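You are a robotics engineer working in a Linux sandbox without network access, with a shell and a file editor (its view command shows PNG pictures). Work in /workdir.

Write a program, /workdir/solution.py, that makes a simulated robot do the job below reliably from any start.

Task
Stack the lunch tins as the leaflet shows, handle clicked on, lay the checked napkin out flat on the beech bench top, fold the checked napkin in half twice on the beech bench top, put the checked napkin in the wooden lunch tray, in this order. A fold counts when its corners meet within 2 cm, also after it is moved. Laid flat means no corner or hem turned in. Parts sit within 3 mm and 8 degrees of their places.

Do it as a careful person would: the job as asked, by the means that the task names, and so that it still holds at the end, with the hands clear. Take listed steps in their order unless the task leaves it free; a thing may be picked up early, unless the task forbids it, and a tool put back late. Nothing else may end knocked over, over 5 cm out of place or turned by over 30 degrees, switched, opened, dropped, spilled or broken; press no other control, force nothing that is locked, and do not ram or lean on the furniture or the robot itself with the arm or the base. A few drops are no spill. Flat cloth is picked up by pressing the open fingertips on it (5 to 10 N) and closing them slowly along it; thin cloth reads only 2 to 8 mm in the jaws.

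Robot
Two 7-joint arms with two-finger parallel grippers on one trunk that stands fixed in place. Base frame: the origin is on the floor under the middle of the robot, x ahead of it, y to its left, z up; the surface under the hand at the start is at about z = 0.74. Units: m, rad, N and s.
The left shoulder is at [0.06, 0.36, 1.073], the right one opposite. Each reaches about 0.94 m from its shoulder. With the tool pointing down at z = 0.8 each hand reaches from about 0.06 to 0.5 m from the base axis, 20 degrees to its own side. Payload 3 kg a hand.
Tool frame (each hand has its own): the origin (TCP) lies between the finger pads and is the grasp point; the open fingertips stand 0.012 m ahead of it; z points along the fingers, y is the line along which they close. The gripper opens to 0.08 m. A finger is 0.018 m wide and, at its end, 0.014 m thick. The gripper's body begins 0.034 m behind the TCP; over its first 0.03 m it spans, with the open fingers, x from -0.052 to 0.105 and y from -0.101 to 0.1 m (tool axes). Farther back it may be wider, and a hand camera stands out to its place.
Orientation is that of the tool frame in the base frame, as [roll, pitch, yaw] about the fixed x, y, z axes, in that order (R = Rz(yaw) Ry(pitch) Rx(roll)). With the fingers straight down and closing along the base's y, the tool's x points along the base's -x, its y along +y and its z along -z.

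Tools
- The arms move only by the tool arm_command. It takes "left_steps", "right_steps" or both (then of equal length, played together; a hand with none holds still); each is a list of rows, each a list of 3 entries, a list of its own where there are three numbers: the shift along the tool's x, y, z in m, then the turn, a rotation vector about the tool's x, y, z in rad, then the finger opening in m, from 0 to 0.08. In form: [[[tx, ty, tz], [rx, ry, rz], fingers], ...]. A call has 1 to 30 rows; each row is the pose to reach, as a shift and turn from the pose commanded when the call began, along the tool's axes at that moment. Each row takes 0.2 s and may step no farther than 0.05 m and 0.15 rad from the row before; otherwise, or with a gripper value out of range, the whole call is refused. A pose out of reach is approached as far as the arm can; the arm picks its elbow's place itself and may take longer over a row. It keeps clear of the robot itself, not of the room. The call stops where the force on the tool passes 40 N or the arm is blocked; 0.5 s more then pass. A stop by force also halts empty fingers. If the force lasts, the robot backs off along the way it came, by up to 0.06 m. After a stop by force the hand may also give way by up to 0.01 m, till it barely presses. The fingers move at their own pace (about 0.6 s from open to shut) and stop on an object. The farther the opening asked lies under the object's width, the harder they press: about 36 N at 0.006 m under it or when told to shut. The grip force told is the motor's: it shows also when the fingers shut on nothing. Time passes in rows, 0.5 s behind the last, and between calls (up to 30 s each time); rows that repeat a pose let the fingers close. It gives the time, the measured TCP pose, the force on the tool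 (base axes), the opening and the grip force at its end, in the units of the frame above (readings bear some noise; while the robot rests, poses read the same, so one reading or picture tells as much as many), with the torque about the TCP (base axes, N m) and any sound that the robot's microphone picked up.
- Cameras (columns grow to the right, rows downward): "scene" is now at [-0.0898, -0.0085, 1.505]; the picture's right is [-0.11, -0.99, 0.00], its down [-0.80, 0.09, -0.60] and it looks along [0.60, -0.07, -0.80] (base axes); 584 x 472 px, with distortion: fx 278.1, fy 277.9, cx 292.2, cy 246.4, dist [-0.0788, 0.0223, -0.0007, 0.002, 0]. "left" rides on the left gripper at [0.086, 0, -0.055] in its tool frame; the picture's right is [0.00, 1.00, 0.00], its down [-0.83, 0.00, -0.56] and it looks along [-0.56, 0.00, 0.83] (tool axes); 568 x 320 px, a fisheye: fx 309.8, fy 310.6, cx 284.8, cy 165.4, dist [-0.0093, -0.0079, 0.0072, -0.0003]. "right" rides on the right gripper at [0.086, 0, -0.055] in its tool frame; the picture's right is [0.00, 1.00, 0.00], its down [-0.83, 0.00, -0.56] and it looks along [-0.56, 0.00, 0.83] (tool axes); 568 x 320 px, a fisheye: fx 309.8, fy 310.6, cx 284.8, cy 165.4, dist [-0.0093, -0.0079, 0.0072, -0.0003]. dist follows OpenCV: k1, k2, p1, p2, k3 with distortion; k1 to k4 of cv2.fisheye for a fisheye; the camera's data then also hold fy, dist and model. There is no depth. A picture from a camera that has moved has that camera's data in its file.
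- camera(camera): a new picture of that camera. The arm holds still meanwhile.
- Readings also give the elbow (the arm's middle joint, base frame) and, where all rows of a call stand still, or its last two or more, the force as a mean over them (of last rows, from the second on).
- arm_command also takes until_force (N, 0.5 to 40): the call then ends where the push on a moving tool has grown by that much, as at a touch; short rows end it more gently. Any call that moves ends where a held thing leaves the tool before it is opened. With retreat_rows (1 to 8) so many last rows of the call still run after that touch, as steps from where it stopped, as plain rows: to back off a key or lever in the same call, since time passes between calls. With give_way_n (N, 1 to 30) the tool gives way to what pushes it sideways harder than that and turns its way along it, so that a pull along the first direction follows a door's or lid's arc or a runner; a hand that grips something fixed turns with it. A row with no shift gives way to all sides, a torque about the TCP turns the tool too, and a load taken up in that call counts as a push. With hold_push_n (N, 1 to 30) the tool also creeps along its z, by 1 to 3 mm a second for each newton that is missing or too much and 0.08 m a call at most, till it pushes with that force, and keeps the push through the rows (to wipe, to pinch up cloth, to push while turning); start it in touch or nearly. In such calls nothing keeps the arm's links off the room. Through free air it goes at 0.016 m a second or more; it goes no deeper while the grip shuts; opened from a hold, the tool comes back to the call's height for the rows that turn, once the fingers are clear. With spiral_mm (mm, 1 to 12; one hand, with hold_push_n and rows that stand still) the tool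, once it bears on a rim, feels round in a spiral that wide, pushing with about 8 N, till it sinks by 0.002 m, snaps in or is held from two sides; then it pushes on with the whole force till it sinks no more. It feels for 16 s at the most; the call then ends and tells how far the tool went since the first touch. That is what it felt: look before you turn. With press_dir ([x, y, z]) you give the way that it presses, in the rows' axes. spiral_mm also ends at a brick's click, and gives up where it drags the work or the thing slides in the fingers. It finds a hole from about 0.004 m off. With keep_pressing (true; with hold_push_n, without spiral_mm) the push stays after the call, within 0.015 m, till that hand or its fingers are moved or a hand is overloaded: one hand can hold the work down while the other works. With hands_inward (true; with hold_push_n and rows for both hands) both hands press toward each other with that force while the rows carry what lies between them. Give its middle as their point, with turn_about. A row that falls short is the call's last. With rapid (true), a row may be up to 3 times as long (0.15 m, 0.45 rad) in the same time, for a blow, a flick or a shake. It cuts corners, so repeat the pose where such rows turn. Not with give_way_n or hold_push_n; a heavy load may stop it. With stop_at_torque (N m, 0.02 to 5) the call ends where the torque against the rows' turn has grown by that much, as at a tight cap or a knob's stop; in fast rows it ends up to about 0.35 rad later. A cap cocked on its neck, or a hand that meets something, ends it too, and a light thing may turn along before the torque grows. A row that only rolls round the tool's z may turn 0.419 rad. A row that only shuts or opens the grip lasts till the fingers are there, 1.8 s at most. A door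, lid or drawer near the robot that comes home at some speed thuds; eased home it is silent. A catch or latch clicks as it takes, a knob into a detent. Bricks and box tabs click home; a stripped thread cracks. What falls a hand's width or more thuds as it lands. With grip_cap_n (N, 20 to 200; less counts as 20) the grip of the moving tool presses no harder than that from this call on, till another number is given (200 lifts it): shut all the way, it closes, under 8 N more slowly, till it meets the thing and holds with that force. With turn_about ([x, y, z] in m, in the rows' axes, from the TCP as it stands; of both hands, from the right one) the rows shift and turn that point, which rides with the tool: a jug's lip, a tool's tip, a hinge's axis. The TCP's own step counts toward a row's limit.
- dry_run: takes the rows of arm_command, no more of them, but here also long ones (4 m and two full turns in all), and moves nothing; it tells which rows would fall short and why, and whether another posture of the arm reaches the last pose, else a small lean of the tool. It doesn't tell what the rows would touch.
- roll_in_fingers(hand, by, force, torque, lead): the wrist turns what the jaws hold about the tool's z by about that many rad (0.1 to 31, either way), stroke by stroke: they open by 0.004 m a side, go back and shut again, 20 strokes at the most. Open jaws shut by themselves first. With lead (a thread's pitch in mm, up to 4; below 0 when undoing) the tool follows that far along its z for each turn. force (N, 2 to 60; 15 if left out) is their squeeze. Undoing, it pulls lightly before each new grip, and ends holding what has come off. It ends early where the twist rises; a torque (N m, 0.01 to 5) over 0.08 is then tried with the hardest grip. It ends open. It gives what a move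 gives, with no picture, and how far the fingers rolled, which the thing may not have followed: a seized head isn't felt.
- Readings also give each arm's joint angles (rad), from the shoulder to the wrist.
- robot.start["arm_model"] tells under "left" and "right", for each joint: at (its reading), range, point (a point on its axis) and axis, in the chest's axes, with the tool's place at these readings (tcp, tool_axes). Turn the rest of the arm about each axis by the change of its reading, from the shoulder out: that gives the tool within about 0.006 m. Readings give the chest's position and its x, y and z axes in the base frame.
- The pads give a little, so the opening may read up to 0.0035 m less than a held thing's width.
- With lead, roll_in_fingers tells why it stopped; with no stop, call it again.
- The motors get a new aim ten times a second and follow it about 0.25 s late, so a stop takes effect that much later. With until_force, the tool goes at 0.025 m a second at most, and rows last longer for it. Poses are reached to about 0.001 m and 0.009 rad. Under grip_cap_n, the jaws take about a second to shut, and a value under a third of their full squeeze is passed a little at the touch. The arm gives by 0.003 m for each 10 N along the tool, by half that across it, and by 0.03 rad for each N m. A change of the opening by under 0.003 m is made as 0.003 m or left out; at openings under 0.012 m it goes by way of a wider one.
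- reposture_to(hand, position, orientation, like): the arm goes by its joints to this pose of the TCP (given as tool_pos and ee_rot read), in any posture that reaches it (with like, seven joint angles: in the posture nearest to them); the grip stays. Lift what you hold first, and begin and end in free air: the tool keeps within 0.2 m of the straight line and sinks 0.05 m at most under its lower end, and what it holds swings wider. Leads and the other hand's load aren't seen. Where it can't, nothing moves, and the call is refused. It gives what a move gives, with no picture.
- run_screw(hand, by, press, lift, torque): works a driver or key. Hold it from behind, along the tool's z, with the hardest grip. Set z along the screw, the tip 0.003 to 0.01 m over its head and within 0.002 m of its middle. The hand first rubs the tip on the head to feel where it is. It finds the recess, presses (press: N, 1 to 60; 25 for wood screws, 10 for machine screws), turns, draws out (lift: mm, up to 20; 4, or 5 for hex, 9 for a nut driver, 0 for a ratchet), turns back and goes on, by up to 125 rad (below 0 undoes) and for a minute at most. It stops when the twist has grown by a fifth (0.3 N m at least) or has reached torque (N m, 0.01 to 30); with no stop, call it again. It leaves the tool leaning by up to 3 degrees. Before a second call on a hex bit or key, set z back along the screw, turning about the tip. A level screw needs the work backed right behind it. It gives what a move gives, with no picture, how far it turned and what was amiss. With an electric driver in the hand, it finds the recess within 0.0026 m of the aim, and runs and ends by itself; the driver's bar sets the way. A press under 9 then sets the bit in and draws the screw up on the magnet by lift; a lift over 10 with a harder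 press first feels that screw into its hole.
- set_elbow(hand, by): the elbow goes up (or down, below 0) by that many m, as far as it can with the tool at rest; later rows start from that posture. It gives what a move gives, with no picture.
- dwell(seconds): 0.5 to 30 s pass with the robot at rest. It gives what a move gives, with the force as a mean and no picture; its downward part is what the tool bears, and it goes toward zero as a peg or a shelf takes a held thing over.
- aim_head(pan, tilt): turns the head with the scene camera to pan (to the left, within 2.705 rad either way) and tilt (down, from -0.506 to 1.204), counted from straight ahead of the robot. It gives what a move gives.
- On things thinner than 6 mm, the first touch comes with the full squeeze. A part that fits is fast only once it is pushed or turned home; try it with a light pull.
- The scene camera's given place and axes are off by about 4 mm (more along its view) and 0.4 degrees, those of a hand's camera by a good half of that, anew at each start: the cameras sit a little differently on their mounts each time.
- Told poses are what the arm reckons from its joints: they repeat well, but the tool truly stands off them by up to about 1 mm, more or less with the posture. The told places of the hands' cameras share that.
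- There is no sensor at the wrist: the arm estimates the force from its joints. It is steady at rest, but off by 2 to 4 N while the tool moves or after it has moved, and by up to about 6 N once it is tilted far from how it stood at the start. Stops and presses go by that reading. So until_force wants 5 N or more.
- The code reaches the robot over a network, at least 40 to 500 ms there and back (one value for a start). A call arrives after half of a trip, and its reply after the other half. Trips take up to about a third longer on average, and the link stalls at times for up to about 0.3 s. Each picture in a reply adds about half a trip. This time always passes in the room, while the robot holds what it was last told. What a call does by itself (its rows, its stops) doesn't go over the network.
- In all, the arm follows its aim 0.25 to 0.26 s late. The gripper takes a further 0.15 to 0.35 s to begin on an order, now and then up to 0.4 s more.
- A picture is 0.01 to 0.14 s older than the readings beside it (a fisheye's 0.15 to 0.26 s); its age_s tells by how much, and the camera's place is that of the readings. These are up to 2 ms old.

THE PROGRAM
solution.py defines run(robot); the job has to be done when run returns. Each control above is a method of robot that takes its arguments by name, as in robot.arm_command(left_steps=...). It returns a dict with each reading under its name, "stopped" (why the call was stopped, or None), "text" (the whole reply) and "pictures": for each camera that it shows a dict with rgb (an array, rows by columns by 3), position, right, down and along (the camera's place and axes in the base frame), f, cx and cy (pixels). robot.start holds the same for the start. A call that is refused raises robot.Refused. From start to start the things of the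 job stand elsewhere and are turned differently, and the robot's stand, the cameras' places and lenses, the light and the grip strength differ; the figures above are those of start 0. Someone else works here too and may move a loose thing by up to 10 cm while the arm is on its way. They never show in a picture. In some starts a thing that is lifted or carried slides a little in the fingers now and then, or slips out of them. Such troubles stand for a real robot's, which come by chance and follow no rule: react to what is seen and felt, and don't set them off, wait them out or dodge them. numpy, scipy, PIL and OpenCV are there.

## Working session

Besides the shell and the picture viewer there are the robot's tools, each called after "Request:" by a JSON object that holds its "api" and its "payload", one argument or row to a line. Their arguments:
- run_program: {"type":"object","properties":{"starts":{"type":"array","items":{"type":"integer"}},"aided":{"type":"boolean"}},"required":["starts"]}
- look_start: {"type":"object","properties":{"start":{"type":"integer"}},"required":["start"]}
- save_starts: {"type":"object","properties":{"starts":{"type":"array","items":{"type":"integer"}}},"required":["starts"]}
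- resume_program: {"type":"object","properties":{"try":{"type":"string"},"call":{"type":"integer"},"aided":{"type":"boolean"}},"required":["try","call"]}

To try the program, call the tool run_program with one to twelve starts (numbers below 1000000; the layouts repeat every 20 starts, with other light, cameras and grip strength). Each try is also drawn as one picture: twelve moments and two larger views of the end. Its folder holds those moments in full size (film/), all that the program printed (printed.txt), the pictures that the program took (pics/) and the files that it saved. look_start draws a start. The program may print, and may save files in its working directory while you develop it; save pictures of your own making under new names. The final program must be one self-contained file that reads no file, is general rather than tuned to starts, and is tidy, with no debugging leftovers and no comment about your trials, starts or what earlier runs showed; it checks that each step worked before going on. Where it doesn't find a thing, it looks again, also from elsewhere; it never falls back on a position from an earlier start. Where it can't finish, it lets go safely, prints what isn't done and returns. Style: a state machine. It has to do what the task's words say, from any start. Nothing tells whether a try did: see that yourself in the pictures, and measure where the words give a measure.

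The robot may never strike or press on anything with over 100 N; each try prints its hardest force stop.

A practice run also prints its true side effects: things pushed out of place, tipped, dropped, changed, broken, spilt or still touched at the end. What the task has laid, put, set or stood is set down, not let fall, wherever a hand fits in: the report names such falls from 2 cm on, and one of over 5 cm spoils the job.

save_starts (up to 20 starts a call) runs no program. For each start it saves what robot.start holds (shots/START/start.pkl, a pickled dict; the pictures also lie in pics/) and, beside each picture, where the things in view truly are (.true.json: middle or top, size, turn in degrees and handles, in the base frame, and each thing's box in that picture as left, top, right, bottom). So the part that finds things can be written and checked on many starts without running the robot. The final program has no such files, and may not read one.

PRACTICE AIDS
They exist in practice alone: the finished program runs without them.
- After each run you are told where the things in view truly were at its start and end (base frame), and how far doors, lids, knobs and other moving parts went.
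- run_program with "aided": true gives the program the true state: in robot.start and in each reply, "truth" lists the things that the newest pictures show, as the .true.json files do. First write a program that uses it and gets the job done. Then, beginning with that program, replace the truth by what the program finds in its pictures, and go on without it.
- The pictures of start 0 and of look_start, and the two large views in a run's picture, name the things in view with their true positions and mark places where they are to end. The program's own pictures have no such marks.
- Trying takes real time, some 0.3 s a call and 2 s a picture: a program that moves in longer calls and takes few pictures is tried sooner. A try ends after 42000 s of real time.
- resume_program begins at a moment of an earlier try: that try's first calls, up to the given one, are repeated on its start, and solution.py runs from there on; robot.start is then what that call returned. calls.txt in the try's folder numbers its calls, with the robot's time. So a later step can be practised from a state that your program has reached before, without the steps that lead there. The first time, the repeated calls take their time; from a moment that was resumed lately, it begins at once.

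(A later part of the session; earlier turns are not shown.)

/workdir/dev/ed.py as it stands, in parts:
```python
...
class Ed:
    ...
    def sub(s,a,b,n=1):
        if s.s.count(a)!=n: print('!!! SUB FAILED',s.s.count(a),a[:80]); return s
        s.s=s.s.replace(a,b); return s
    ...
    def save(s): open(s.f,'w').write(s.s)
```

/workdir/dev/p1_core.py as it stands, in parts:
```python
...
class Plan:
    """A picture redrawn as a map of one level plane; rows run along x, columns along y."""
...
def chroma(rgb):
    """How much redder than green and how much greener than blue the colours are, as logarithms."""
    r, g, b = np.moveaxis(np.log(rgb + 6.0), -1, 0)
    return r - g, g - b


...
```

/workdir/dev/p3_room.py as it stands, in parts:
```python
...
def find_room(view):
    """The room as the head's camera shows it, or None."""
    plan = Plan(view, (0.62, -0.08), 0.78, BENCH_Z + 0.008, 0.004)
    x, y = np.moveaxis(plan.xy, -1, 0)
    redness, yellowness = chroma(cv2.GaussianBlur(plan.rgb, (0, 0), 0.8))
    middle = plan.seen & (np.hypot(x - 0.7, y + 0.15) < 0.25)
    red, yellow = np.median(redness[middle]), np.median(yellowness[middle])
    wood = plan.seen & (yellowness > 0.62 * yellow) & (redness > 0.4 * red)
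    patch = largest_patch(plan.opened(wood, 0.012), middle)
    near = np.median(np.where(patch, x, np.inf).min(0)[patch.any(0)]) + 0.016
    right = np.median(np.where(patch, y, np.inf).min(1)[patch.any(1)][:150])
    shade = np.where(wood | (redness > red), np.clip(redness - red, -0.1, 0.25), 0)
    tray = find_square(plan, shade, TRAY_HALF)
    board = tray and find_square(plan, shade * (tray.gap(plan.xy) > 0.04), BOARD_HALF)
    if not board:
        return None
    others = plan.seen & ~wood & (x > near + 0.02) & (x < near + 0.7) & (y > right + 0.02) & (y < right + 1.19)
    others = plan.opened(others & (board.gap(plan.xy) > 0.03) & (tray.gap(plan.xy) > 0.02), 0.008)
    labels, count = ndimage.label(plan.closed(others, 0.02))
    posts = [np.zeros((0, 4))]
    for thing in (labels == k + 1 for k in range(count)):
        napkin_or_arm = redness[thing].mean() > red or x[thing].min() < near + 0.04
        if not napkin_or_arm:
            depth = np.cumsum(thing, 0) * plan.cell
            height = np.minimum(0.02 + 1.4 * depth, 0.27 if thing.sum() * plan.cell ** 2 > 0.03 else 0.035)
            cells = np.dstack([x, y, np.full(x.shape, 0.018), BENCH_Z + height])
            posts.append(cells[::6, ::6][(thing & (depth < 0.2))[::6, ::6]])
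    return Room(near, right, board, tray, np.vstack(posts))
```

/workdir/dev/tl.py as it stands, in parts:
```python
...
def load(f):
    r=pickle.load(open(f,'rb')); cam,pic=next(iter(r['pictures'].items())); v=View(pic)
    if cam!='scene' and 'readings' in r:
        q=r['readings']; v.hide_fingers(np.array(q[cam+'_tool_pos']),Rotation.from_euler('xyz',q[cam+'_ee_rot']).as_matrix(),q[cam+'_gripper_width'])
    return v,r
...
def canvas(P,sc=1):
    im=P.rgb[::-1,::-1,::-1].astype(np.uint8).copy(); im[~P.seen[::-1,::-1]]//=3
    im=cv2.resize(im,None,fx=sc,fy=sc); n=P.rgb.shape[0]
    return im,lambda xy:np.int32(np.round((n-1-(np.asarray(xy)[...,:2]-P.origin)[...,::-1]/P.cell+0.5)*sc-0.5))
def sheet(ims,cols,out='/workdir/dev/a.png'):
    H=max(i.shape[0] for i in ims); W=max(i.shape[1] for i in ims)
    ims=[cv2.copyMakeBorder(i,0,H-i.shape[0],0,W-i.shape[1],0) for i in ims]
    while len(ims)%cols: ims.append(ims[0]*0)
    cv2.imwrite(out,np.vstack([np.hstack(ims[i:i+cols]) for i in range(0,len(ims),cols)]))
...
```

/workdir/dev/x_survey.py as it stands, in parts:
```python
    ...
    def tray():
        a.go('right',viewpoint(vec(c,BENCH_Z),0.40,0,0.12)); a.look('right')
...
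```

```bash
cd /workdir; sed -n 286,330p dev/p7_napkin.py; cat dev/dbg.py dev/x_34.py dev/x_52.py dev/x_room.py; cat dev/lg.sh dev/build.sh dev/ed.py dev/tl.py
```

```text
    def spread(self, side, span, twist=0.0):
        """Lay the napkin out from the two neighbouring corners in the hands."""
        angle = np.pi / 2 + np.clip(-0.1 - self.site[1], 0, 0.2)
        self.lay(self.plan_lay([Lay(self.site, angle, side, span, NAPKIN - GATHER, extra=0.06, drop=0.014, twists=(0, twist))], NAPKIN))

    # ------------------------------------------------------------ laying it flat

    def suits(self, hand, grip):
        return self.room.ease({hand: grip}) > -0.01 and grip.point[0] > self.room.near + 0.03

    def take_first_corner(self, corners):
        """The right hand takes one of these corners, or else any part; gives how its yaw differs from the corner's middle line."""
        corners = [k for k in corners if self.suits("right", self.corner_grip("right", k, 0.02, 0.05))]
        for corner, upper in product(corners[:2], (False, True)):
            self.arms.travel({"right": self.corner_grip("right", corner, 0.0, OPEN).shifted(z=0.15)}, self.room)
            corner, close = self.close_look("right", corner)
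            grips = [(*self.tip_grip("right", corner, side, upper), side * np.pi / 4)
                     for side in close.sides(corner) if corner.grade > 0.3]
            grips.append((self.corner_grip("right", corner, 0.03, 0.055).pitched(CLOSE_PITCH * upper), None, 0.0))
            grip, inward, twist = next((entry for entry in grips if self.suits("right", entry[0])), (None,) * 3)
            if grip and self.take_one_layer("right", grip, inward):
                return twist
        for yaw in (0.0, 0.8, 1.6):
            grip = Pose(vec(self.look().middle, BENCH_Z + FINGERTIP), yaw, 0.05).pitched(CLOSE_PITCH)
            if self.suits("right", grip) and self.take_one_layer("right", grip, None):
                return 0.0
        raise Trouble("the napkin was not caught")

    def trail(self, twist, *steps):
        """The right hand carries the hanging napkin through places along and above the trail."""
        path = [Pose(vec(self.trail_start + self.trail_way * along, BENCH_Z + up), bearing(-self.trail_way) + twist, 0.0)
                for along, up in steps]
        self.arms.go("right", *(pose.within_reach("right") for pose in path), leeway=0.05)
        if not self.holds("right"):
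            raise Trouble("the napkin slipped")

    def draw_out(self, twist):
        """Let the napkin hang from the right hand and draw it along the bench, so that its far corner comes last."""
        self.arms.go("right", self.arms.pose["right"].shifted(z=0.12), leeway=0.05)
        self.trail(twist, (0.08, 0.45), (0.0, 0.51), (0.07, 0.41), (0.25, 0.35), (0.46, 0.17), (0.53, 0.13))

    def leave_on_trail(self, twist):
        """Set the drawn-out napkin down; gives the corners at its trailing end."""
        self.arms.travel({"left": self.rest}, self.room, leeway=0.2)


# ---- development only
import os, pickle
START=int(os.getcwd().split('start')[-1].split('_')[0]) if 'start' in os.getcwd().split('/')[-1] else 0
def log(*a):
    with open('log.txt','a') as f: print(*[np.round(x,4).tolist() if isinstance(x,(np.ndarray,float)) else x for x in a],file=f)
LIMIT=[1e9]
class Quit(Exception): pass
class Spy:
    def __init__(s,robot):
        s.r=robot; s.start=robot.start; s.Refused=robot.Refused; s.last=robot.start; s.n=0; s.truth={t['name']:t for t in robot.start.get('truth',[])}; s.calls=0; s.cloth=0
    def __getattr__(s,name):
        def call(**k):
            if s.last.get('t',0)>LIMIT[0]: print('time limit'); raise Quit()
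            r=getattr(s.r,name)(**k); s.calls+=1
            if 'hold_push_n' in k and s.cloth: log('   [%d t=%.0f] press'%(s.calls,r['t']),[(h[0],round(r[h+'_gripper_width']*1000,1),round(r[h+'_tool_pos'][2]*1000-740,1),round(r[h+'_wrist_force'][2])) for h in HANDS if h+'_steps' in k])
            if 't' in r: s.last=r
            if r.get('stopped'): log('   [%d t=%.1f] %s'%(s.calls,s.last['t'],r['stopped'][:90]))
            if name=='camera':
                import inspect
                fn=[f.function for f in inspect.stack()[1:6] if not f.function.startswith(('look','<','view','glance'))][0]
                for t in r.get('truth',[]): s.truth[t['name']]=t
                d=dict(r); d['readings']={a:b for a,b in s.last.items() if a not in('pictures','truth')}
                pickle.dump(d,open('%03d_%s.pkl'%(s.calls,fn),'wb'))
                t=next((t for t in r.get('truth',[]) if 'napkin' in t['name']),None)
                if t and s.cloth:
                    c=np.array(t['own_corners']); 
                    line='%s open %.2f top %.3f'%(fn,t['lies_open'],t['top_z'])+' '+str(np.int32(c*1000-[0,0,741]).tolist()).replace(' ','')
                    d=sorted(dist(a,b) for a,b in combinations(c,2))
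                    if t['lies_open']<0.56: line+=' S%d'%(d[-1]*1000) if d[-1]<0.12 else ' P%d,%d'%(d[0]*1000,d[1]*1000)
                    if line!=getattr(s,'line',0): log('   [%d t=%.1f] '%(s.calls,s.last['t'])+line)
                    s.line=line
            return r
        return call
class TNapkin(Napkin):
    def hoist(s,lay):
        super().hoist(lay)
        if lay.length<0.2: s.hung()
    def hung(s): s.arms.look('scene')
Napkin0=Napkin; Napkin=TNapkin
class TJob(Job):
    def park_tray(s):
        s.robot.cloth=1; return super().park_tray()
def run(robot):
    LIMIT[0]=540
    try: TJob(Spy(robot)).run()
    except Quit: pass
class XJob(TJob):
    def recover(s,state):
        if state in ('fold_twice','fill_tray','check'): raise Quit()
        super().recover(state)
def run(robot):
    LIMIT[0]=500
    try: XJob(Spy(robot)).run()
    except Quit: pass
ROOM=Room(0.2080,-0.6400,Square(vec(0.4080,0.3640),0.044,0.160),Square(vec(0.3760,-0.3560),-0.087,0.125),np.array([[0.584, -0.5, 0.018, 0.771], [0.584, -0.428, 0.018, 0.771], [0.608, -0.476, 0.018, 0.775], [0.632, -0.524, 0.018, 0.775], [0.632, -0.452, 0.018, 0.775], [0.656, -0.5, 0.018, 0.775], [0.656, -0.428, 0.018, 0.775], [0.68, -0.452, 0.018, 0.775], [0.704, -0.452, 0.018, 0.775], [0.728, -0.452, 0.018, 0.775], [0.656, 0.508, 0.018, 0.771], [0.68, 0.388, 0.018, 0.782], [0.68, 0.46, 0.018, 0.799], [0.704, 0.22, 0.018, 0.766], [0.704, 0.292, 0.018, 0.782], [0.704, 0.364, 0.018, 0.805], [0.704, 0.436, 0.018, 0.827], [0.704, 0.508, 0.018, 0.838], [0.728, 0.148, 0.018, 0.777], [0.728, 0.22, 0.018, 0.799], [0.728, 0.292, 0.018, 0.816], [0.728, 0.364, 0.018, 0.838], [0.728, 0.436, 0.018, 0.861], [0.728, 0.508, 0.018, 0.872], [0.752, 0.124, 0.018, 0.805], [0.752, 0.196, 0.018, 0.827], [0.752, 0.268, 0.018, 0.844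], [0.752, 0.388, 0.018, 0.883], [0.752, 0.46, 0.018, 0.9], [0.752, 0.532, 0.018, 0.855], [0.776, 0.148, 0.018, 0.844], [0.776, 0.22, 0.018, 0.866], [0.776, 0.292, 0.018, 0.883], [0.776, 0.412, 0.018, 0.922], [0.776, 0.484, 0.018, 0.939], [0.8, 0.1, 0.018, 0.861], [0.8, 0.172, 0.018, 0.889], [0.8, 0.244, 0.018, 0.906], [0.8, 0.316, 0.018, 0.928], [0.8, 0.388, 0.018, 0.95], [0.8, 0.46, 0.018, 0.967], [0.8, 0.532, 0.018, 0.922], [0.824, 0.172, 0.018, 0.922], [0.824, 0.244, 0.018, 0.939], [0.824, 0.316, 0.018, 0.962], [0.824, 0.388, 0.018, 0.984], [0.824, 0.46, 0.018, 1.001], [0.824, 0.532, 0.018, 0.956], [0.848, 0.172, 0.018, 0.956], [0.848, 0.244, 0.018, 0.973], [0.848, 0.316, 0.018, 0.995], [0.848, 0.388, 0.018, 1.01], [0.848, 0.46, 0.018, 1.01], [0.872, 0.148, 0.018, 0.978], [0.872, 0.22, 0.018, 1.001], [0.872, 0.292, 0.018, 1.01], [0.872, 0.364, 0.018, 0.978], [0.896, 0.148, 0.018, 1.01], [0.896, 0.22, 0.018, 1.01], [0.336, 0.334, 0.008, 0.914], [0.342, 0.222, 0.008, 0.914], [0.339, 0.278, 0.048, 0.917]]))
#!/bin/bash
r=$1; shift
for s in "$@"; do echo "== $s"; cat /workdir/runs/${r}_start$s/log.txt | grep -v -E "${SKIP:-refine|strips|apex ease}" | sed -e 's/^ *//' -e 's/ t=\([0-9]*\)\.[0-9]\]/ \1]/' -e "s/[()']//g" -e 's/, /,/g' -e 's/ top 0\./ ^/' | cut -c1-${W:-150}; done
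#!/bin/bash
# build.sh extra files...  -> solution.py
cd /workdir/dev; cat p[0-9]*.py "$@" > ../solution.py; python3 -m py_compile ../solution.py && wc -l ../solution.py
python3 -c "import runpy; assert runpy.run_path(\"/workdir/solution.py\")[\"run\"]; print(\"loads\")"
import re
class Ed:
    def __init__(s,f): s.f='/workdir/dev/'+f; s.s=open(s.f).read()
    def sub(s,a,b,n=1):
        if s.s.count(a)!=n: print('!!! SUB FAILED',s.s.count(a),a[:80]); return s
        s.s=s.s.replace(a,b); return s
    def method(s,name,new):
        m=re.search(r'(    @(staticmethod|property)\n)?    def %s\(.*?(?=\n    (def |@|# ---)|\n\n(def |class |# ---|@)|\Z)'%name,s.s,re.S)
        if not m: print('!!! NO METHOD',name); return s
        s.s=s.s[:m.start()]+(new.strip('\n')+'\n' if new else '')+s.s[m.end()+(not new):]; return s
    def func(s,name,new):
        m=re.search(r'^def %s\(.*?(?=\n\n(def |class |# ---|@)|\Z)'%name,s.s,re.S|re.M)
        s.s=s.s[:m.start()]+new.strip('\n')+'\n'+s.s[m.end():]; return s
    def save(s): open(s.f,'w').write(s.s)
import sys,pickle,glob,os
src=''.join(open('/workdir/dev/'+f).read() for f in sorted(os.listdir('/workdir/dev')) if f.startswith('p') and f[1].isdigit())
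def log(*a): print(np.round(a[-1],2),end=' ')
exec(compile(src,'parts','exec'))
def load(f):
    r=pickle.load(open(f,'rb')); cam,pic=next(iter(r['pictures'].items())); v=View(pic)
    if cam!='scene' and 'readings' in r:
        q=r['readings']; v.hide_fingers(np.array(q[cam+'_tool_pos']),Rotation.from_euler('xyz',q[cam+'_ee_rot']).as_matrix(),q[cam+'_gripper_width'])
    return v,r
def truth(r,key):
    return next((t for t in r.get('truth',[]) if key in t['name']),None)
def canvas(P,sc=1):
    im=P.rgb[::-1,::-1,::-1].astype(np.uint8).copy(); im[~P.seen[::-1,::-1]]//=3
    im=cv2.resize(im,None,fx=sc,fy=sc); n=P.rgb.shape[0]
    return im,lambda xy:np.int32(np.round((n-1-(np.asarray(xy)[...,:2]-P.origin)[...,::-1]/P.cell+0.5)*sc-0.5))
def sheet(ims,cols,out='/workdir/dev/a.png'):
    H=max(i.shape[0] for i in ims); W=max(i.shape[1] for i in ims)
    ims=[cv2.copyMakeBorder(i,0,H-i.shape[0],0,W-i.shape[1],0) for i in ims]
    while len(ims)%cols: ims.append(ims[0]*0)
    cv2.imwrite(out,np.vstack([np.hstack(ims[i:i+cols]) for i in range(0,len(ims),cols)]))
def draw_cloth(f,half=0.25,cell=0.0015,sc=1):
    v,r=load(f); t=truth(r,'napkin'); c=t['centre'] if t else v.place+v.axes[2]*(0.74-v.place[2])/v.axes[2][2]
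    P=Plan(v,c,half,0.742,cell); C=Cloth(P); im,px=canvas(P,sc)
    if len(C.outline): cv2.polylines(im,[px(C.outline)],True,(255,0,0))
    for p,q in C.hems(): cv2.line(im,px(p.tip+p.inward*.02),px(q.tip+q.inward*.02),(0,255,255),2)
    for k in C.corners:
        cv2.line(im,px(k.tip),px(k.tip+k.inward*0.03),(0,160,0),2); cv2.putText(im,'%d/%.0f'%(k.match*100,k.grade*100),px(k.tip-k.inward*0.015)-[20,0],0,.4,(0,0,0))
    fl=C.flatness()
    t=truth(r,'napkin')
    if t:
        for q in t['own_corners']: cv2.circle(im,px(q),3,(255,0,255),-1 if q[2]<0.746 else 1)
    cv2.putText(im,f.split('start')[-1][:-4]+' %.2f f%.2f g%.0f T%.2f'%(C.area/NAPKIN**2,fl[0],fl[1]*1000,t['lies_open'] if t else 0),(3,12),0,.45,(0,255,0))
    return im
def crop(f,key='napkin',half=90,size=334):
    v,r=load(f); t=truth(r,key); cx,cy=np.int32(v.project(t['centre'])) if t else (292,200)
    im=cv2.copyMakeBorder(v.rgb[...,::-1],half,half,half,half,0)[cy:cy+2*half,cx:cx+2*half]
    im=cv2.resize(im,(size,size),interpolation=cv2.INTER_CUBIC); cv2.putText(im,f.split('start')[-1][:-4],(3,12),0,.45,(0,255,0)); return im
def overlay(v,items,box=None,sc=3):
    im=cv2.resize(v.rgb[...,::-1],None,fx=sc,fy=sc,interpolation=cv2.INTER_CUBIC); allp=[]
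    for shape,fr in items:
        pts,ways=fr.place(shape[:,:3]),shape[:,3:6]@fr.axes.T
        sides=np.cross(ways,pts-v.place); sides/=np.linalg.norm(sides,axis=1,keepdims=True); st=(sides@fr.axes[:,2:])**2; sides*=np.sqrt(shape[:,6:7]**2*(1-st)+shape[:,7:]**2*st)/2
        for e in (pts+sides,pts-sides):
            for p in (v.project(e)+0.5)*sc-0.5: cv2.circle(im,np.int32(p*16),16,(0,255,0),-1,cv2.LINE_AA,4); allp.append(p)
    lo=np.int32(np.clip(np.min(allp,0)-15,0,None)); hi=np.int32(np.max(allp,0)+15)
    return np.ascontiguousarray(im[lo[1]:hi[1],lo[0]:hi[0]][::-1,::-1])
def true_frame(r,key,z=None):
    t=truth(r,key); return upright(t['centre'][:2],t['foot_top_z'][1] if z is None else z,np.radians(t['yaw']))
def diff(a,b):
    return np.round((a.point-b.point)*1000,1).tolist(),np.round(np.degrees(Rotation.from_matrix(a.axes@b.axes.T).as_rotvec()),1).tolist()
STAND=(0.02,0.02,0.003,1e-5,1e-5,0.2); HELD=(0.005,0.005,0.005,0.05,0.05,0.05)
```

```bash
cd /workdir; cat dev/p5_tins.py; cat dev/t_mock.py
```

```text
# ---------------------------------------------------------------- stacking the tins

CARRY_Z = 0.97
GENTLY = 0.06


@dataclass(frozen=True)
class Part:
    """How a part looks and is held; its frame is foot above the board when it lies there, and level when stacked."""
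    name: str
    shape: np.ndarray
    foot: float
    level: float
    hold: tuple
    opening: float
    thickness: float


GREEN = Part("green", TIN, 0.04, 0.04, (0, 0.0467, -0.007), 0.026, 0.0036)
YELLOW = replace(GREEN, name="yellow", foot=0.045, level=0.08)
RED = replace(YELLOW, name="red", level=0.12)
COVER = Part("lid", LID, 0.009, 0.123, (0, 0, 0.018), 0.04, 0.017)
GRIP = Part("handle", HANDLE, 0.016, 0.162, (0, 0, -0.001), 0.045, 0.017)
PARTS = GREEN, YELLOW, RED, COVER, GRIP


class Tins:
    """Builds the stack on the carrier with the left hand."""

    def __init__(self, arms, room):
        self.arms, self.room = arms, room
        self.furniture = room.posts
        self.top = 0
        self.base = None
        self.camera_error = np.zeros(3)
        self.rough = {}
        self.misses = []
        self.carrying = None
        self.rolls = 0
        self.made_room = False

    # ------------------------------------------------------------ looking

    def fly(self, pose):
        """Up to a safe height, across and down."""
        ends = self.arms.pose["left"], pose
        high = [self.outward(p.at_height(max(p.point[2], CARRY_Z))) for p in ends]
        self.arms.go("left", ends[0].shifted(z=0.05 * (ends[0].point[2] < 0.9)), *high, pose)

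    @staticmethod
    def outward(pose):
        """The pose moved away from the shoulder as far as the arm needs to be at ease."""
        way = (pose.point - SHOULDER["left"])[:2]
        return pose.shifted(*unit(way) * max(0.34 - np.linalg.norm(way), 0))

    def look_from(self, pose):
        self.fly(self.outward(pose.but(opening=OPEN)))
        return Edges(self.arms.look("left"))

    def find(self, edges, part, near, half, stacked=False):
        """A part that lies loose, or on top of the stack, round a place; tins go by colour unless the place is narrow."""
        z = BOARD_Z + (part.level if stacked else part.foot)
        if part is COVER:
            found = find_lids(edges, near, half + 0.03, z, 0.26 if half < 0.05 else 0.42)
        elif part is GRIP:
            levels = [(z, -1, 0.005)] + [(z - 0.011, -0.02, 1)] * (not stacked)
            found = [(strength, frame) for level, least, most in levels
                     for strength, frame in find_handles(edges, near, half + 0.07, level)
                     if stacked or least < self.room.board.gap(frame.point[:2]) < most]
            found = [frame for _, frame in sorted(found, key=lambda entry: -entry[0])]
        else:
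            found = [rim for rim in find_rims(edges, near, half + 0.06, z)
                     if half < 0.05 or wall_colour(edges.view, rim) == part.name]
        others = self.furniture if stacked else self.room.posts
        found = [frame for frame in found if dist(frame.point[:2], near) < half and abs(frame.point[2] - z) < 0.021
                 and frame.point[0] > self.room.near
                 and np.linalg.norm(others[:, :2] - frame.point[:2], axis=1).min(initial=1) > 0.03]
        if not found:
            return None
        frame = min(found, key=lambda frame: sum(dist(frame.point, miss) < 0.02 for miss in self.misses))
        if part is GRIP or part is COVER and not stacked:
            return frame
        marks = rods(part.level) if stacked else EYELETS
        unmoved = stacked and self.base and dist(frame.point[:2], self.base.point[:2]) < 0.005
        frame = Frame(frame.point, self.base.axes) if unmoved else edges.turned(marks, frame)
        return edges.fit(np.vstack([LID if part is COVER else RIM, marks]), frame, STANDING, 3)

    def search(self, parts, stacked=False):
        """Look over the board from one side after another till one of the parts shows."""
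        board = self.room.board.centre
        for yaw, back in ((-1.57, 0.19), (-2.6, 0.1), (-0.4, 0.1), (-1.57, 0.05)):
            edges = self.look_from(Pose(vec(board - heading(yaw) * back + (0.03, 0), 1.07), yaw))
            self.rough = {part.name: self.find(edges, part, board, 0.38) for part in PARTS[self.top + 1:]}
            for part in parts:
                frame = self.find(edges, part, board, 0.38, True) if stacked else self.rough.pop(part.name)
                if frame:
                    return frame
        raise Trouble(f"the {parts[-1].name} part is not to be seen")

    def survey(self):
        """Find the stack and see how far it has grown, with the camera turned as it is when a part is put on."""
        tops = range(min(self.top + 1, len(PARTS) - 1) if self.base else 0, -1, -1)
        for attempt in range(4):
            place = self.base if self.base and not attempt else self.search([PARTS[k] for k in tops], True)
            yaw = nearest_angle(place.yaw, -np.pi / 2)
            edges = self.look_from(self.grip(RED, place, yaw).at_height(max(0.96, BOARD_Z + PARTS[tops[0]].level + 0.07)))
            for top in tops:
                frame = self.find(edges, PARTS[top], place.point[:2], 0.03, True)
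                if frame:
                    self.top, self.base = top, frame.moved(-UP * PARTS[top].level, np.zeros(3))
                    posts = [vec(end[:2], 0.008, BOARD_Z + ROD_TOP + 0.005) for end in self.base.place(RODS)]
                    posts.append(vec(frame.point[:2], TIN_RADIUS, BOARD_Z + PARTS[top].level + 0.003))
                    self.room.posts = np.vstack([self.furniture, *posts])
                    log('  survey', top, self.base.point * 1000, np.degrees(self.base.yaw))
                    return
        raise Trouble("the stack is not to be seen")

    def locate(self, part):
        """A loose part as seen from close by, and the edges in that picture."""
        for _ in range(4):
            rough = self.rough.pop(part.name, None) or self.search([part])
            over = self.easiest_grip(part, rough)
            edges = self.look_from(over.at_height(0.9 if self.room.clearance(over.at_height(0.9)) > 0.03 else 0.94))
            frame = self.find(edges, part, rough.point[:2], 0.03)
            if frame:
                log('  located', part.name, frame.point * 1000, np.degrees(frame.yaw), np.degrees(over.yaw))
                return frame, edges
            self.misses.append(rough.point)
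        raise Trouble(f"the {part.name} part does not stay in view")

    def in_hand(self, edges, part):
        """The held part's frame, or None if it has slid or turned too far; a held tin also shows the camera's error."""
        shape, expected = part.shape, self.in_jaws(part)
        if part is not GRIP:
            foot = ring(-(0.002 if part is COVER else 0.0395) * UP, TIN_RADIUS, 0, 0, 120)
            eye = (edges.view.place - expected.point) @ expected.axes
            shape = np.vstack([shape, foot[foot[:, :2] @ eye[:2] > TIN_RADIUS ** 2]])
        starts = [expected.moved(expected.axes @ (self.camera_error + (x, 0, z)), np.zeros(3))
                  for x, z in ((0, 0), (-0.004, 0), (0.004, 0), (0, -0.004), (0, 0.004))]
        if part is COVER:
            held = edges.fit(shape, starts[0], (0.003, 0.003, 0.001, 0.003, 0.003, 1e-5))
            log('  held', (held.point - starts[0].point) * 1000, edges.strength(shape, held))
            return held if edges.strength(shape, held) > 0.19 else None
        held = max((edges.fit(shape, start, HELD, 10) for start in starts), key=lambda frame: edges.strength(shape, frame))
        holes = (SOCKETS if part is GRIP else EYELETS)[:24]
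        log('  held', np.round((held.point - starts[0].point) * 1000, 1), np.round(np.degrees(Rotation.from_matrix(held.axes @ expected.axes.T).as_rotvec()), 1), edges.strength(shape, held), edges.strength(holes, held, 1.5))
        if min(edges.strength(shape, held), edges.strength(holes, held, 1.5)) < 0.42 or held.axes[2, 2] < np.cos(0.1):
            return None
        self.camera_error = (held.point - expected.point) @ expected.axes * (0, 1, 1)
        return held

    def stack_stands_below(self, edges, part, held):
        """Whether the stack still shows in its place behind the held part."""
        half = (0.064, 0.011, 0) if part is GRIP else (0.05, 0.05, 0)
        rim = ring(0, 1, 0, 0, 24)[:, :3] * half
        edges.view.hide(held.place(np.vstack([rim, rim - UP * part.foot])))
        top = PARTS[self.top]
        shape = np.vstack([LID if top is COVER else RIM, rods(top.level)])
        expected = self.base.moved(UP * top.level, np.zeros(3))
        seen = edges.fit(shape, expected, (0.02, 0.02, 1e-5, 1e-5, 1e-5, 0.02), 4)
        log('  below', (seen.point - expected.point) * 1000, edges.strength(shape, seen))
        return edges.strength(shape, seen) > 0.28 and dist(seen.point, expected.point) < 0.004

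    # ------------------------------------------------------------ moving parts

    @staticmethod
    def grip(part, frame, yaw):
        """The pose in which the hand holds a part."""
        return Pose(upright(frame.point[:2], frame.point[2], yaw).place(part.hold), yaw, part.opening)

    def grip_margin(self, grip, tins=()):
        """How far a hand stays from its limits, from the stack, and its outer finger from other tins."""
        return min(self.room.clearance(grip) - 0.01, self.room.ease({"left": grip}) + 0.06,
                   *(dist(grip.point[:2], tin.point[:2]) - TIN_RADIUS - 0.026 for tin in tins), 1)

    def easiest_grip(self, part, frame, tins=()):
        """In line with the part's holes where there is room for that."""
        yaw = nearest_angle(frame.yaw, -np.pi / 2)
        yaws = yaw + np.pi * np.array([0, 1, -1])
        if part is COVER:
            yaws = -np.pi / 2 + np.array([0, -0.6, -1.2, -1.6, 0.6, 1.2, 2, 3])
        elif part is not GRIP:
            yaws = np.hstack([yaws + twist for twist in (0, -0.5, 0.5, -0.9, 0.9)])
        return best((self.grip(part, frame, yaw) for yaw in yaws), lambda grip: self.grip_margin(grip, tins), 0.003)[0]

    def holds(self, part):
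        return self.arms.pose["left"].opening == 0 and abs(self.arms.width("left") - part.thickness) < 0.0015 + 0.15 * part.thickness

    def lower(self, pose, z, force=7, speed=0.05):
        """Down till the hand meets something; gives the height where it did, or that of the end of the way."""
        self.arms.play(self.arms.rows({"left": [pose.at_height(z)]}, speed), until_force=force)
        return self.arms.measured("left").point[2]

    def let_go(self, part):
        pose = self.arms.pose["left"].but(opening=part.thickness + 0.016)
        self.arms.play({"left": [pose] * 3})
        self.carrying = None
        self.arms.go("left", pose.shifted(z=0.015), pose.shifted(z=0.05))

    def pick(self, part, frame, grip):
        """Take a part; tells whether the jaws have it."""
        arms = self.arms
        grip = grip.at_height(BOARD_Z + part.foot + part.hold[2])
        arms.go("left", grip.at_height(arms.pose["left"].point[2]))
        arms.go("left", grip.shifted(z=0.024), speed=GENTLY)
        on_bench = self.room.board.gap(frame.point[:2]) > -0.04 and (part is GRIP or frame.point[2] < BOARD_Z + part.foot - 0.006)
        z = self.lower(grip, grip.point[2] - (BOARD_Z - BENCH_Z) * on_bench, 8, 0.017 if part is GRIP else 0.05)
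        if z > grip.point[2] + 0.004:
            arms.go("left", grip.shifted(z=0.05))
            return False
        grip = grip.at_height(z + 0.0025 * bool(arms.reading["stopped"]))
        arms.play({"left": [grip, grip.but(opening=0.0)]}, grip_cap_n=60)
        log('  jaws', arms.width("left"), z)
        if not self.holds(part):
            self.let_go(part)
            return False
        self.carrying = part, nearest_angle(grip.yaw - frame.yaw, 0)
        return True

    def in_jaws(self, part):
        """Where a part is if it sits in the jaws as it should."""
        pose = self.arms.measured("left")
        axes = pose.axes * (-1, 1, -1)
        return Frame(pose.point - axes @ part.hold, axes)

    def set_down(self):
        """Put what the hand has on the freest place of the board, turned so that it is easy to take."""
        part, twist = self.carrying
        if self.holds(part):
            board, way = self.room.board, heading(self.room.board.yaw)
            others = [frame for frame in (self.base, *self.rough.values()) if frame]
            places = [upright(board.centre + way * a + across(way) * b, BOARD_Z + part.foot, -np.pi / 2)
                      for a, b in product(np.linspace(-0.09, 0.09, 7), repeat=2)]
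            yaws = (-2.7, -2.7) if part is COVER else (twist - np.pi / 2, -np.pi / 2)
            place = max(places, key=lambda place: min(
                *(self.grip_margin(self.grip(part, place, yaw)) for yaw in yaws),
                *(dist(place.point[:2], other.point[:2]) - 0.125 for other in others)))
            grip = self.grip(part, place, yaws[0]).but(opening=0.0)
            self.fly(grip.at_height(CARRY_Z))
            self.lower(grip, grip.point[2] - 0.015, 8)
            self.rough[part.name] = self.in_jaws(part)
        self.let_go(part)

    def roll_handle(self):
        """Tip the handle that was just set down over by a quarter turn, with one fingertip pressed on its top."""
        arms = self.arms
        way = -across(heading(arms.pose["left"].yaw))
        offset = (0.0165, 0.0145, 0.019)[self.rolls % 3]
        self.rolls += 1
        start = arms.pose["left"].but(opening=0.04).shifted(*-way * offset).at_height(BOARD_Z + 0.018 + FINGERTIP)
        arms.go("left", start.at_height(arms.pose["left"].point[2]), start.shifted(z=0.02), start.shifted(z=0.002), ease=4)
        start = arms.pose["left"]
        arms.play({"left": [start] * 4 + [start.shifted(*way * by) for by in np.linspace(0.002, 0.022, 11)]}, hold_push_n=7)
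        log('  rolled', arms.pose["left"].point[2] - BOARD_Z - FINGERTIP, arms.force("left"))
        arms.go("left", arms.pose["left"].shifted(*way * 0.008, 0.01), arms.pose["left"].shifted(*way * 0.012, 0.05), speed=GENTLY)

    def over_seat(self, part, held):
        """The pose of the hand that puts the held part upright on its seat."""
        pose = self.arms.measured("left")
        twist = nearest_angle(self.base.yaw, -np.pi / 2) - pose.yaw
        if part is not COVER:
            twist = nearest_angle(self.base.yaw - held.yaw, twist)
        goal = pose.but(yaw=pose.yaw + twist, lean=(0.0, 0.0), opening=0.0)
        goal = goal.but(lean=np.cross(held.carried(pose, goal).axes[:, 2], UP)[:2])
        return goal.shifted(*self.base.point + UP * part.level - held.carried(pose, goal).point)

    def press_home(self, part):
        """Press the lid or the handle in, feeling round for the seat where it stays high; tells whether it went home."""
        arms = self.arms
        for attempt in range(3):
            high = self.in_jaws(part).point[2] > BOARD_Z + part.level + 0.005
            options = {"spiral_mm": 3} if high or attempt == 2 else {}
            arms.play({"left": [arms.pose["left"]] * 8}, hold_push_n=30, **options)
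            log('  press', arms.heard[:6], self.in_jaws(part).point[2] - BOARD_Z - part.level, arms.force("left"), [l for l in arms.reading["text"].split('\n') if 'piral' in l or 'felt' in l or 'touch' in l] if options else '')
            if "snap" in arms.heard or part is COVER and self.in_jaws(part).point[2] < BOARD_Z + part.level + 0.001:
                return True
        return False

    def put_on(self, part):
        """Bring the held part over the stack, see how it sits in the jaws, and lower it; tells whether it went home."""
        arms = self.arms
        clear = ROD_TOP + 0.012 + part.foot - part.level
        self.fly(self.over_seat(part, self.in_jaws(part)).shifted(z=clear))
        for _ in range(3):
            edges = Edges(arms.look("left"))
            held = self.holds(part) and self.in_hand(edges, part)
            if not held or not self.stack_stands_below(edges, part, held):
                return False
            seat = self.over_seat(part, held)
            entry = seat.shifted(z=0.02 if part is COVER else max(ROD_TOP + 0.02 - part.level, 0.02))
            arms.go("left", seat.shifted(z=clear), entry, entry, speed=GENTLY)
            arms.heard = ""
            z = self.lower(seat, seat.point[2] - 0.008)
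            log('  down', (z - seat.point[2]) * 1000, self.in_jaws(part).point[2] - BOARD_Z - part.level)
            if arms.reading["stopped"] and z < seat.point[2] + (0.017 if part is GRIP else 0.007) and self.holds(part):
                if part.shape is TIN or self.press_home(part) or part is COVER:
                    self.let_go(part)
                    return True
            arms.go("left", arms.pose["left"].at_height(seat.point[2] + clear), speed=GENTLY)
        return False

    def approach(self, part):
        """Find a loose part; gives its frame, the edges seen there, the grip, and whether a tin is in the fingers' way."""
        frame, edges = self.locate(part)
        tins = [rim for rim in find_rims(edges, frame.point[:2], 0.17, BOARD_Z + RED.foot) if dist(rim.point, frame.point) > 0.05]
        grip = self.easiest_grip(part, frame, tins)
        return frame, edges, grip, self.grip_margin(grip, tins) < min(self.grip_margin(grip), 0) - 0.002

    def add(self):
        """One try at putting the next part on the stack; one that lies badly for it is first laid out better."""
        part = PARTS[self.top + 1]
        frame, edges, grip, crowded = self.approach(part)
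        if crowded and part is YELLOW and not self.made_room:
            self.made_room = True
            self.rough[part.name] = frame
            frame, _, grip, _ = self.approach(RED)
            if self.pick(RED, frame, grip):
                self.set_down()
            return
        self.made_room = False
        if not self.pick(part, frame, grip):
            self.misses.append(frame.point)
        elif part is GRIP and not lies_upright(edges.view, frame):
            self.set_down()
            self.roll_handle()
        elif part.shape is TIN and abs(self.carrying[1]) > 0.1 or not self.put_on(part):
            self.set_down()
from tl import *
import tl,time
def log(*a): print(*[np.round(x,3).tolist() if isinstance(x,(np.ndarray,float)) else x for x in a]) if VERB else 0
tl.log=log; VERB=len(sys.argv)>2
class Robot:
    class Refused(Exception): pass
    def __init__(s,start): s.start=start; s.r=dict(start); s.t=0
    def arm_command(s,left_steps=None,right_steps=None,**k):
        for h,st in (('left',left_steps),('right',right_steps)):
            if not st: continue
            assert len(st)<=30
            p=np.array([[0,0,0]]+[q[0] for q in st]); R=Rotation.from_rotvec([[0,0,0]]+[q[1] for q in st])
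            assert np.linalg.norm(np.diff(p,axis=0),axis=1).max()<=0.0501,(h,np.linalg.norm(np.diff(p,axis=0),axis=1).max())
            assert (R[:-1].inv()*R[1:]).magnitude().max()<=0.1501; assert all(0<=q[2]<=0.08 for q in st)
            A=Rotation.from_euler('xyz',s.r[h+'_ee_rot']); s.r[h+'_tool_pos']=s.r[h+'_tool_pos']+A.apply(p[-1]); s.r[h+'_ee_rot']=(A*R[-1]).as_euler('xyz'); s.r[h+'_gripper_width']=max(st[-1][2],getattr(s,'w',0.002))
            n=len(st)
        assert not(left_steps and right_steps) or len(left_steps)==len(right_steps)
        s.t+=n*.2+.6; s.r.update(left_wrist_force=[0,0,0],right_wrist_force=[0,0,0],stopped=None,text='',t=s.t); return dict(s.r)
class FV:
    clear=None
    def __init__(s,st): s.st=st
    def sample(s,p,image=0):
        if image is None: return np.ones(p.shape[:2])
        c,a,L,W=s.st; u=(p[...,:2]-c)@heading(a)+L/2; v=(p[...,:2]-c)@across(heading(a))+W/2
        k=(u//CHECK%2+v//CHECK%2).astype(int); col=np.array([[235,232,228],[220,165,160],[170,30,35]])[k]
        return np.where(((u>0)&(u<L)&(v>0)&(v<W))[...,None],col,[215,175,115])
class N(Napkin):
    def spy(s,h): pass
    def glance(s,hand,at,half,cell=0.0012): return Cloth(Plan(FV(s.st),at,half,0.742,cell))
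    def draw_out(s,t):
        super().draw_out(t); s.st=(s.trail_start+s.trail_way*0.34,bearing(s.trail_way)+np.pi/4,.352,.352)
    def lay(s,lay,hands=HANDS):
        super().lay(lay,hands); L=lay.length
        s.st=(lay.middle,lay.angle,.352,.352) if L>.3 else (lay.middle+lay.way*.05,lay.angle+np.pi/4,.33,.33) if L>.2 else (lay.middle,lay.angle,.352,.176) if L>.154 else (lay.middle,lay.angle,.176,.176)
for n in map(int,sys.argv[1].split(',')):
    st=pickle.load(open('../shots/%d/start.pkl'%n,'rb')); rb=Robot(st); arms=Arms(rb); t0=time.time()
    room=find_room(View(st['pictures']['scene'])); T={t['name']:t for t in __import__('json').load(open(glob.glob('../shots/%d/pics/*scene*.true.json'%n)[0]))['things']}
    c=T['green lunch carrier']; b=upright(c['centre'][:2],.752,np.radians(c['yaw']))
    room.posts=np.vstack([room.posts]+[vec(e[:2],.008,.914) for e in b.place(RODS)]+[vec(b.point[:2],.048,.917)])
    step_aside(arms); k=N(arms,room); room.tray=Tray(arms,room).parking; k.st=(k.site,.3,.15,.2)
    try:
        cl=k.flatten(); a=rb.t; k.lay_again(cl); cl=k.look(); cl=k.fold_once(cl); rb.w=.003; k.fold_twice(cl); room.tray=k.berth; k.put_in_tray(); k.let_go()
        print(n,'ok',round(a),round(rb.t),'cpu',round(time.time()-t0))
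    except Trouble as e: import traceback; print(n,e,[f.name for f in traceback.extract_tb(e.__traceback__)])
```

```bash
cd /workdir/dev; python3 t_room2.py; python3 - <<'E'
from tl import *
f=glob.glob('/workdir/runs/053_start121/003_*.pkl')[0]
v,r=load(f)
P=Plan(v,(0.62,-0.08),0.78,0.748,0.004)
red,yel=chroma(cv2.GaussianBlur(P.rgb,(0,0),0.8))
x,y=np.moveaxis(P.xy,-1,0)
mid=P.seen&(np.hypot(x-.7,y+.15)<.25)
print(np.median(red[mid]),np.median(yel[mid]))
im,px=canvas(P,1.3)
g=lambda a,lo,hi:cv2.resize(cv2.applyColorMap(np.uint8(np.clip((a-lo)/(hi-lo),0,1)*255)[::-1,::-1],cv2.COLORMAP_JET),None,fx=1.3,fy=1.3)
sheet([im,g(red,-.1,.3),g(yel,-.1,.6)],3)
E
```

```text
r121 [ 507 -200    8   15] 8
r126 [-5 -3  6 30] 116
51
0.051685333 0.35898829
```

View /workdir/dev/a.png

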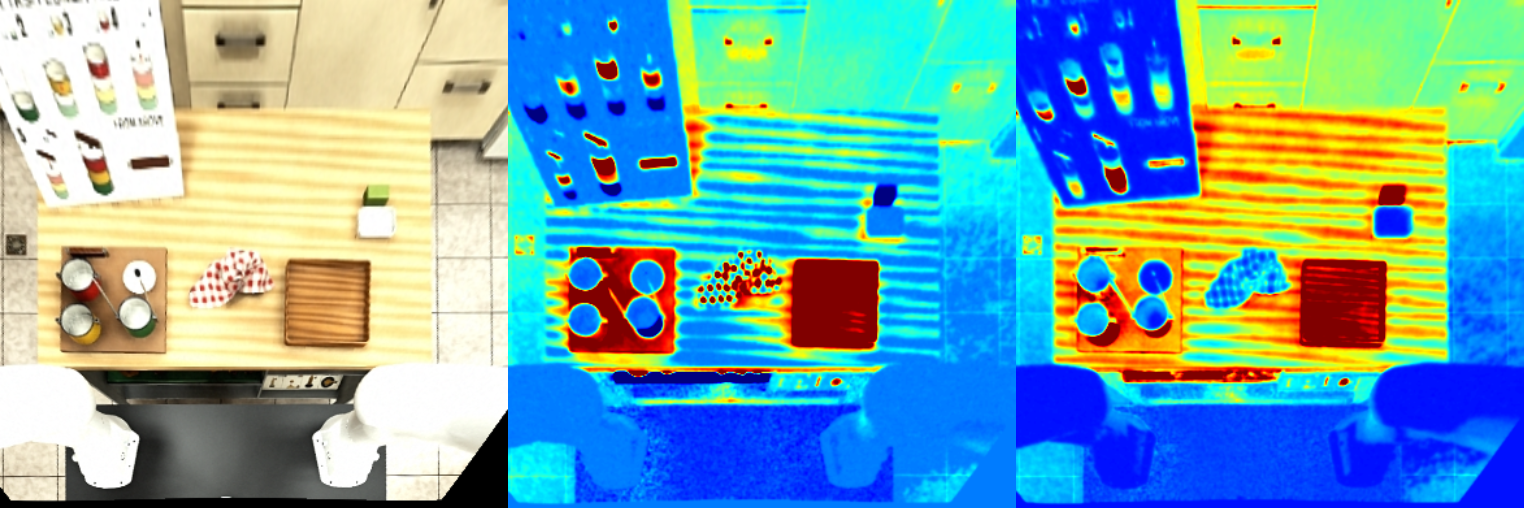

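```bash
cd /workdir/dev; python3 - <<'E'
from ed import Ed
e=Ed('p3_room.py')
e.sub("(redness > 0.4 * red)","(redness > 0.4 * red - 0.05)")
e.sub("""    if not board:
        return None
""","""    if not board or not near + 0.1 < board.centre[0] < near + 0.35 or tray.centre[1] < right + 0.08:
        return None
""")
e.save()
E
python3 t_room2.py -v r121 r126 s4 s18 | tr '\n' ';'
```

```text
s0 [ 1 17  7 19] 166;s1 [-9 11  1 11] 173;s10 [23 -5 19 14] 177;s11 [-3  1  8  5] 180;s12 [-2 13 10 17] 172;s13 [-3 -3  2 20] 174;s14 [-9 -1  5 18] 173;s15 [-11  17  13   3] 174;s16 [-6  7  2 12] 176;s17 [-6  5 13  2] 165;s18 [ 1  8  5 27] 241;s19 [-5 11  6 21] 116;s2 [ 1 15 14 24] 292;s3 [ -1 -13  11  12] 147;s4 [-1 15  8 16] 177;s5 [-9 -3  9 20] 246;s6 [-1  1  9 11] 148;s7 [-1  7  1 13] 111;s8 [-2 -1  3  7] 154;s9 [-6 15  1  5] 163;r0 [ 1 17  7 19] 166;r10 [23 -5  4 22] 178;r12 [-2 17 10 17] 171;r13 [ 1 -3  6 24] 173;r14 [-5 -5  8 15] 171;r15 [-7 17 13  3] 174;r16 [-6  7  2 14] 142;r19 [-5 11  6 29] 117;r2 [ 1 15 11 20] 181;r4 [-1 15  8 16] 156;r5 [-5 -3  6 20] 166;r9 [-6 15  1  9] 161;r100 [ 1  9  7 16] 156;r105 [-9 17  6  6] 157;r109 [-10   3   5  23] 160;r110 [ 7  7  0 13] 176;r112 [-10  21  12   6] 173;r113 [ 9 17  6 20] 170;r116 [-14  15  14   4] 161;r117 [-6 21  7 11] 163;r118 [-3 -2  5 21] 135;r119 [-5  7  6 26] 120;r121 [-9 15  8 11] 169;r123 [-5  7  4 10] 147;r125 [-5  9  2 14] 159;r126 [-5 -3  6 30] 113;r127 [-1  7  7 12] 105;r128 [-10  -1   5  21] 154;r131 [-3  9  7  6] 184;r133 [ 1  9  6 12] 178;r135 [ 5  9  1 16] 175;51;
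```

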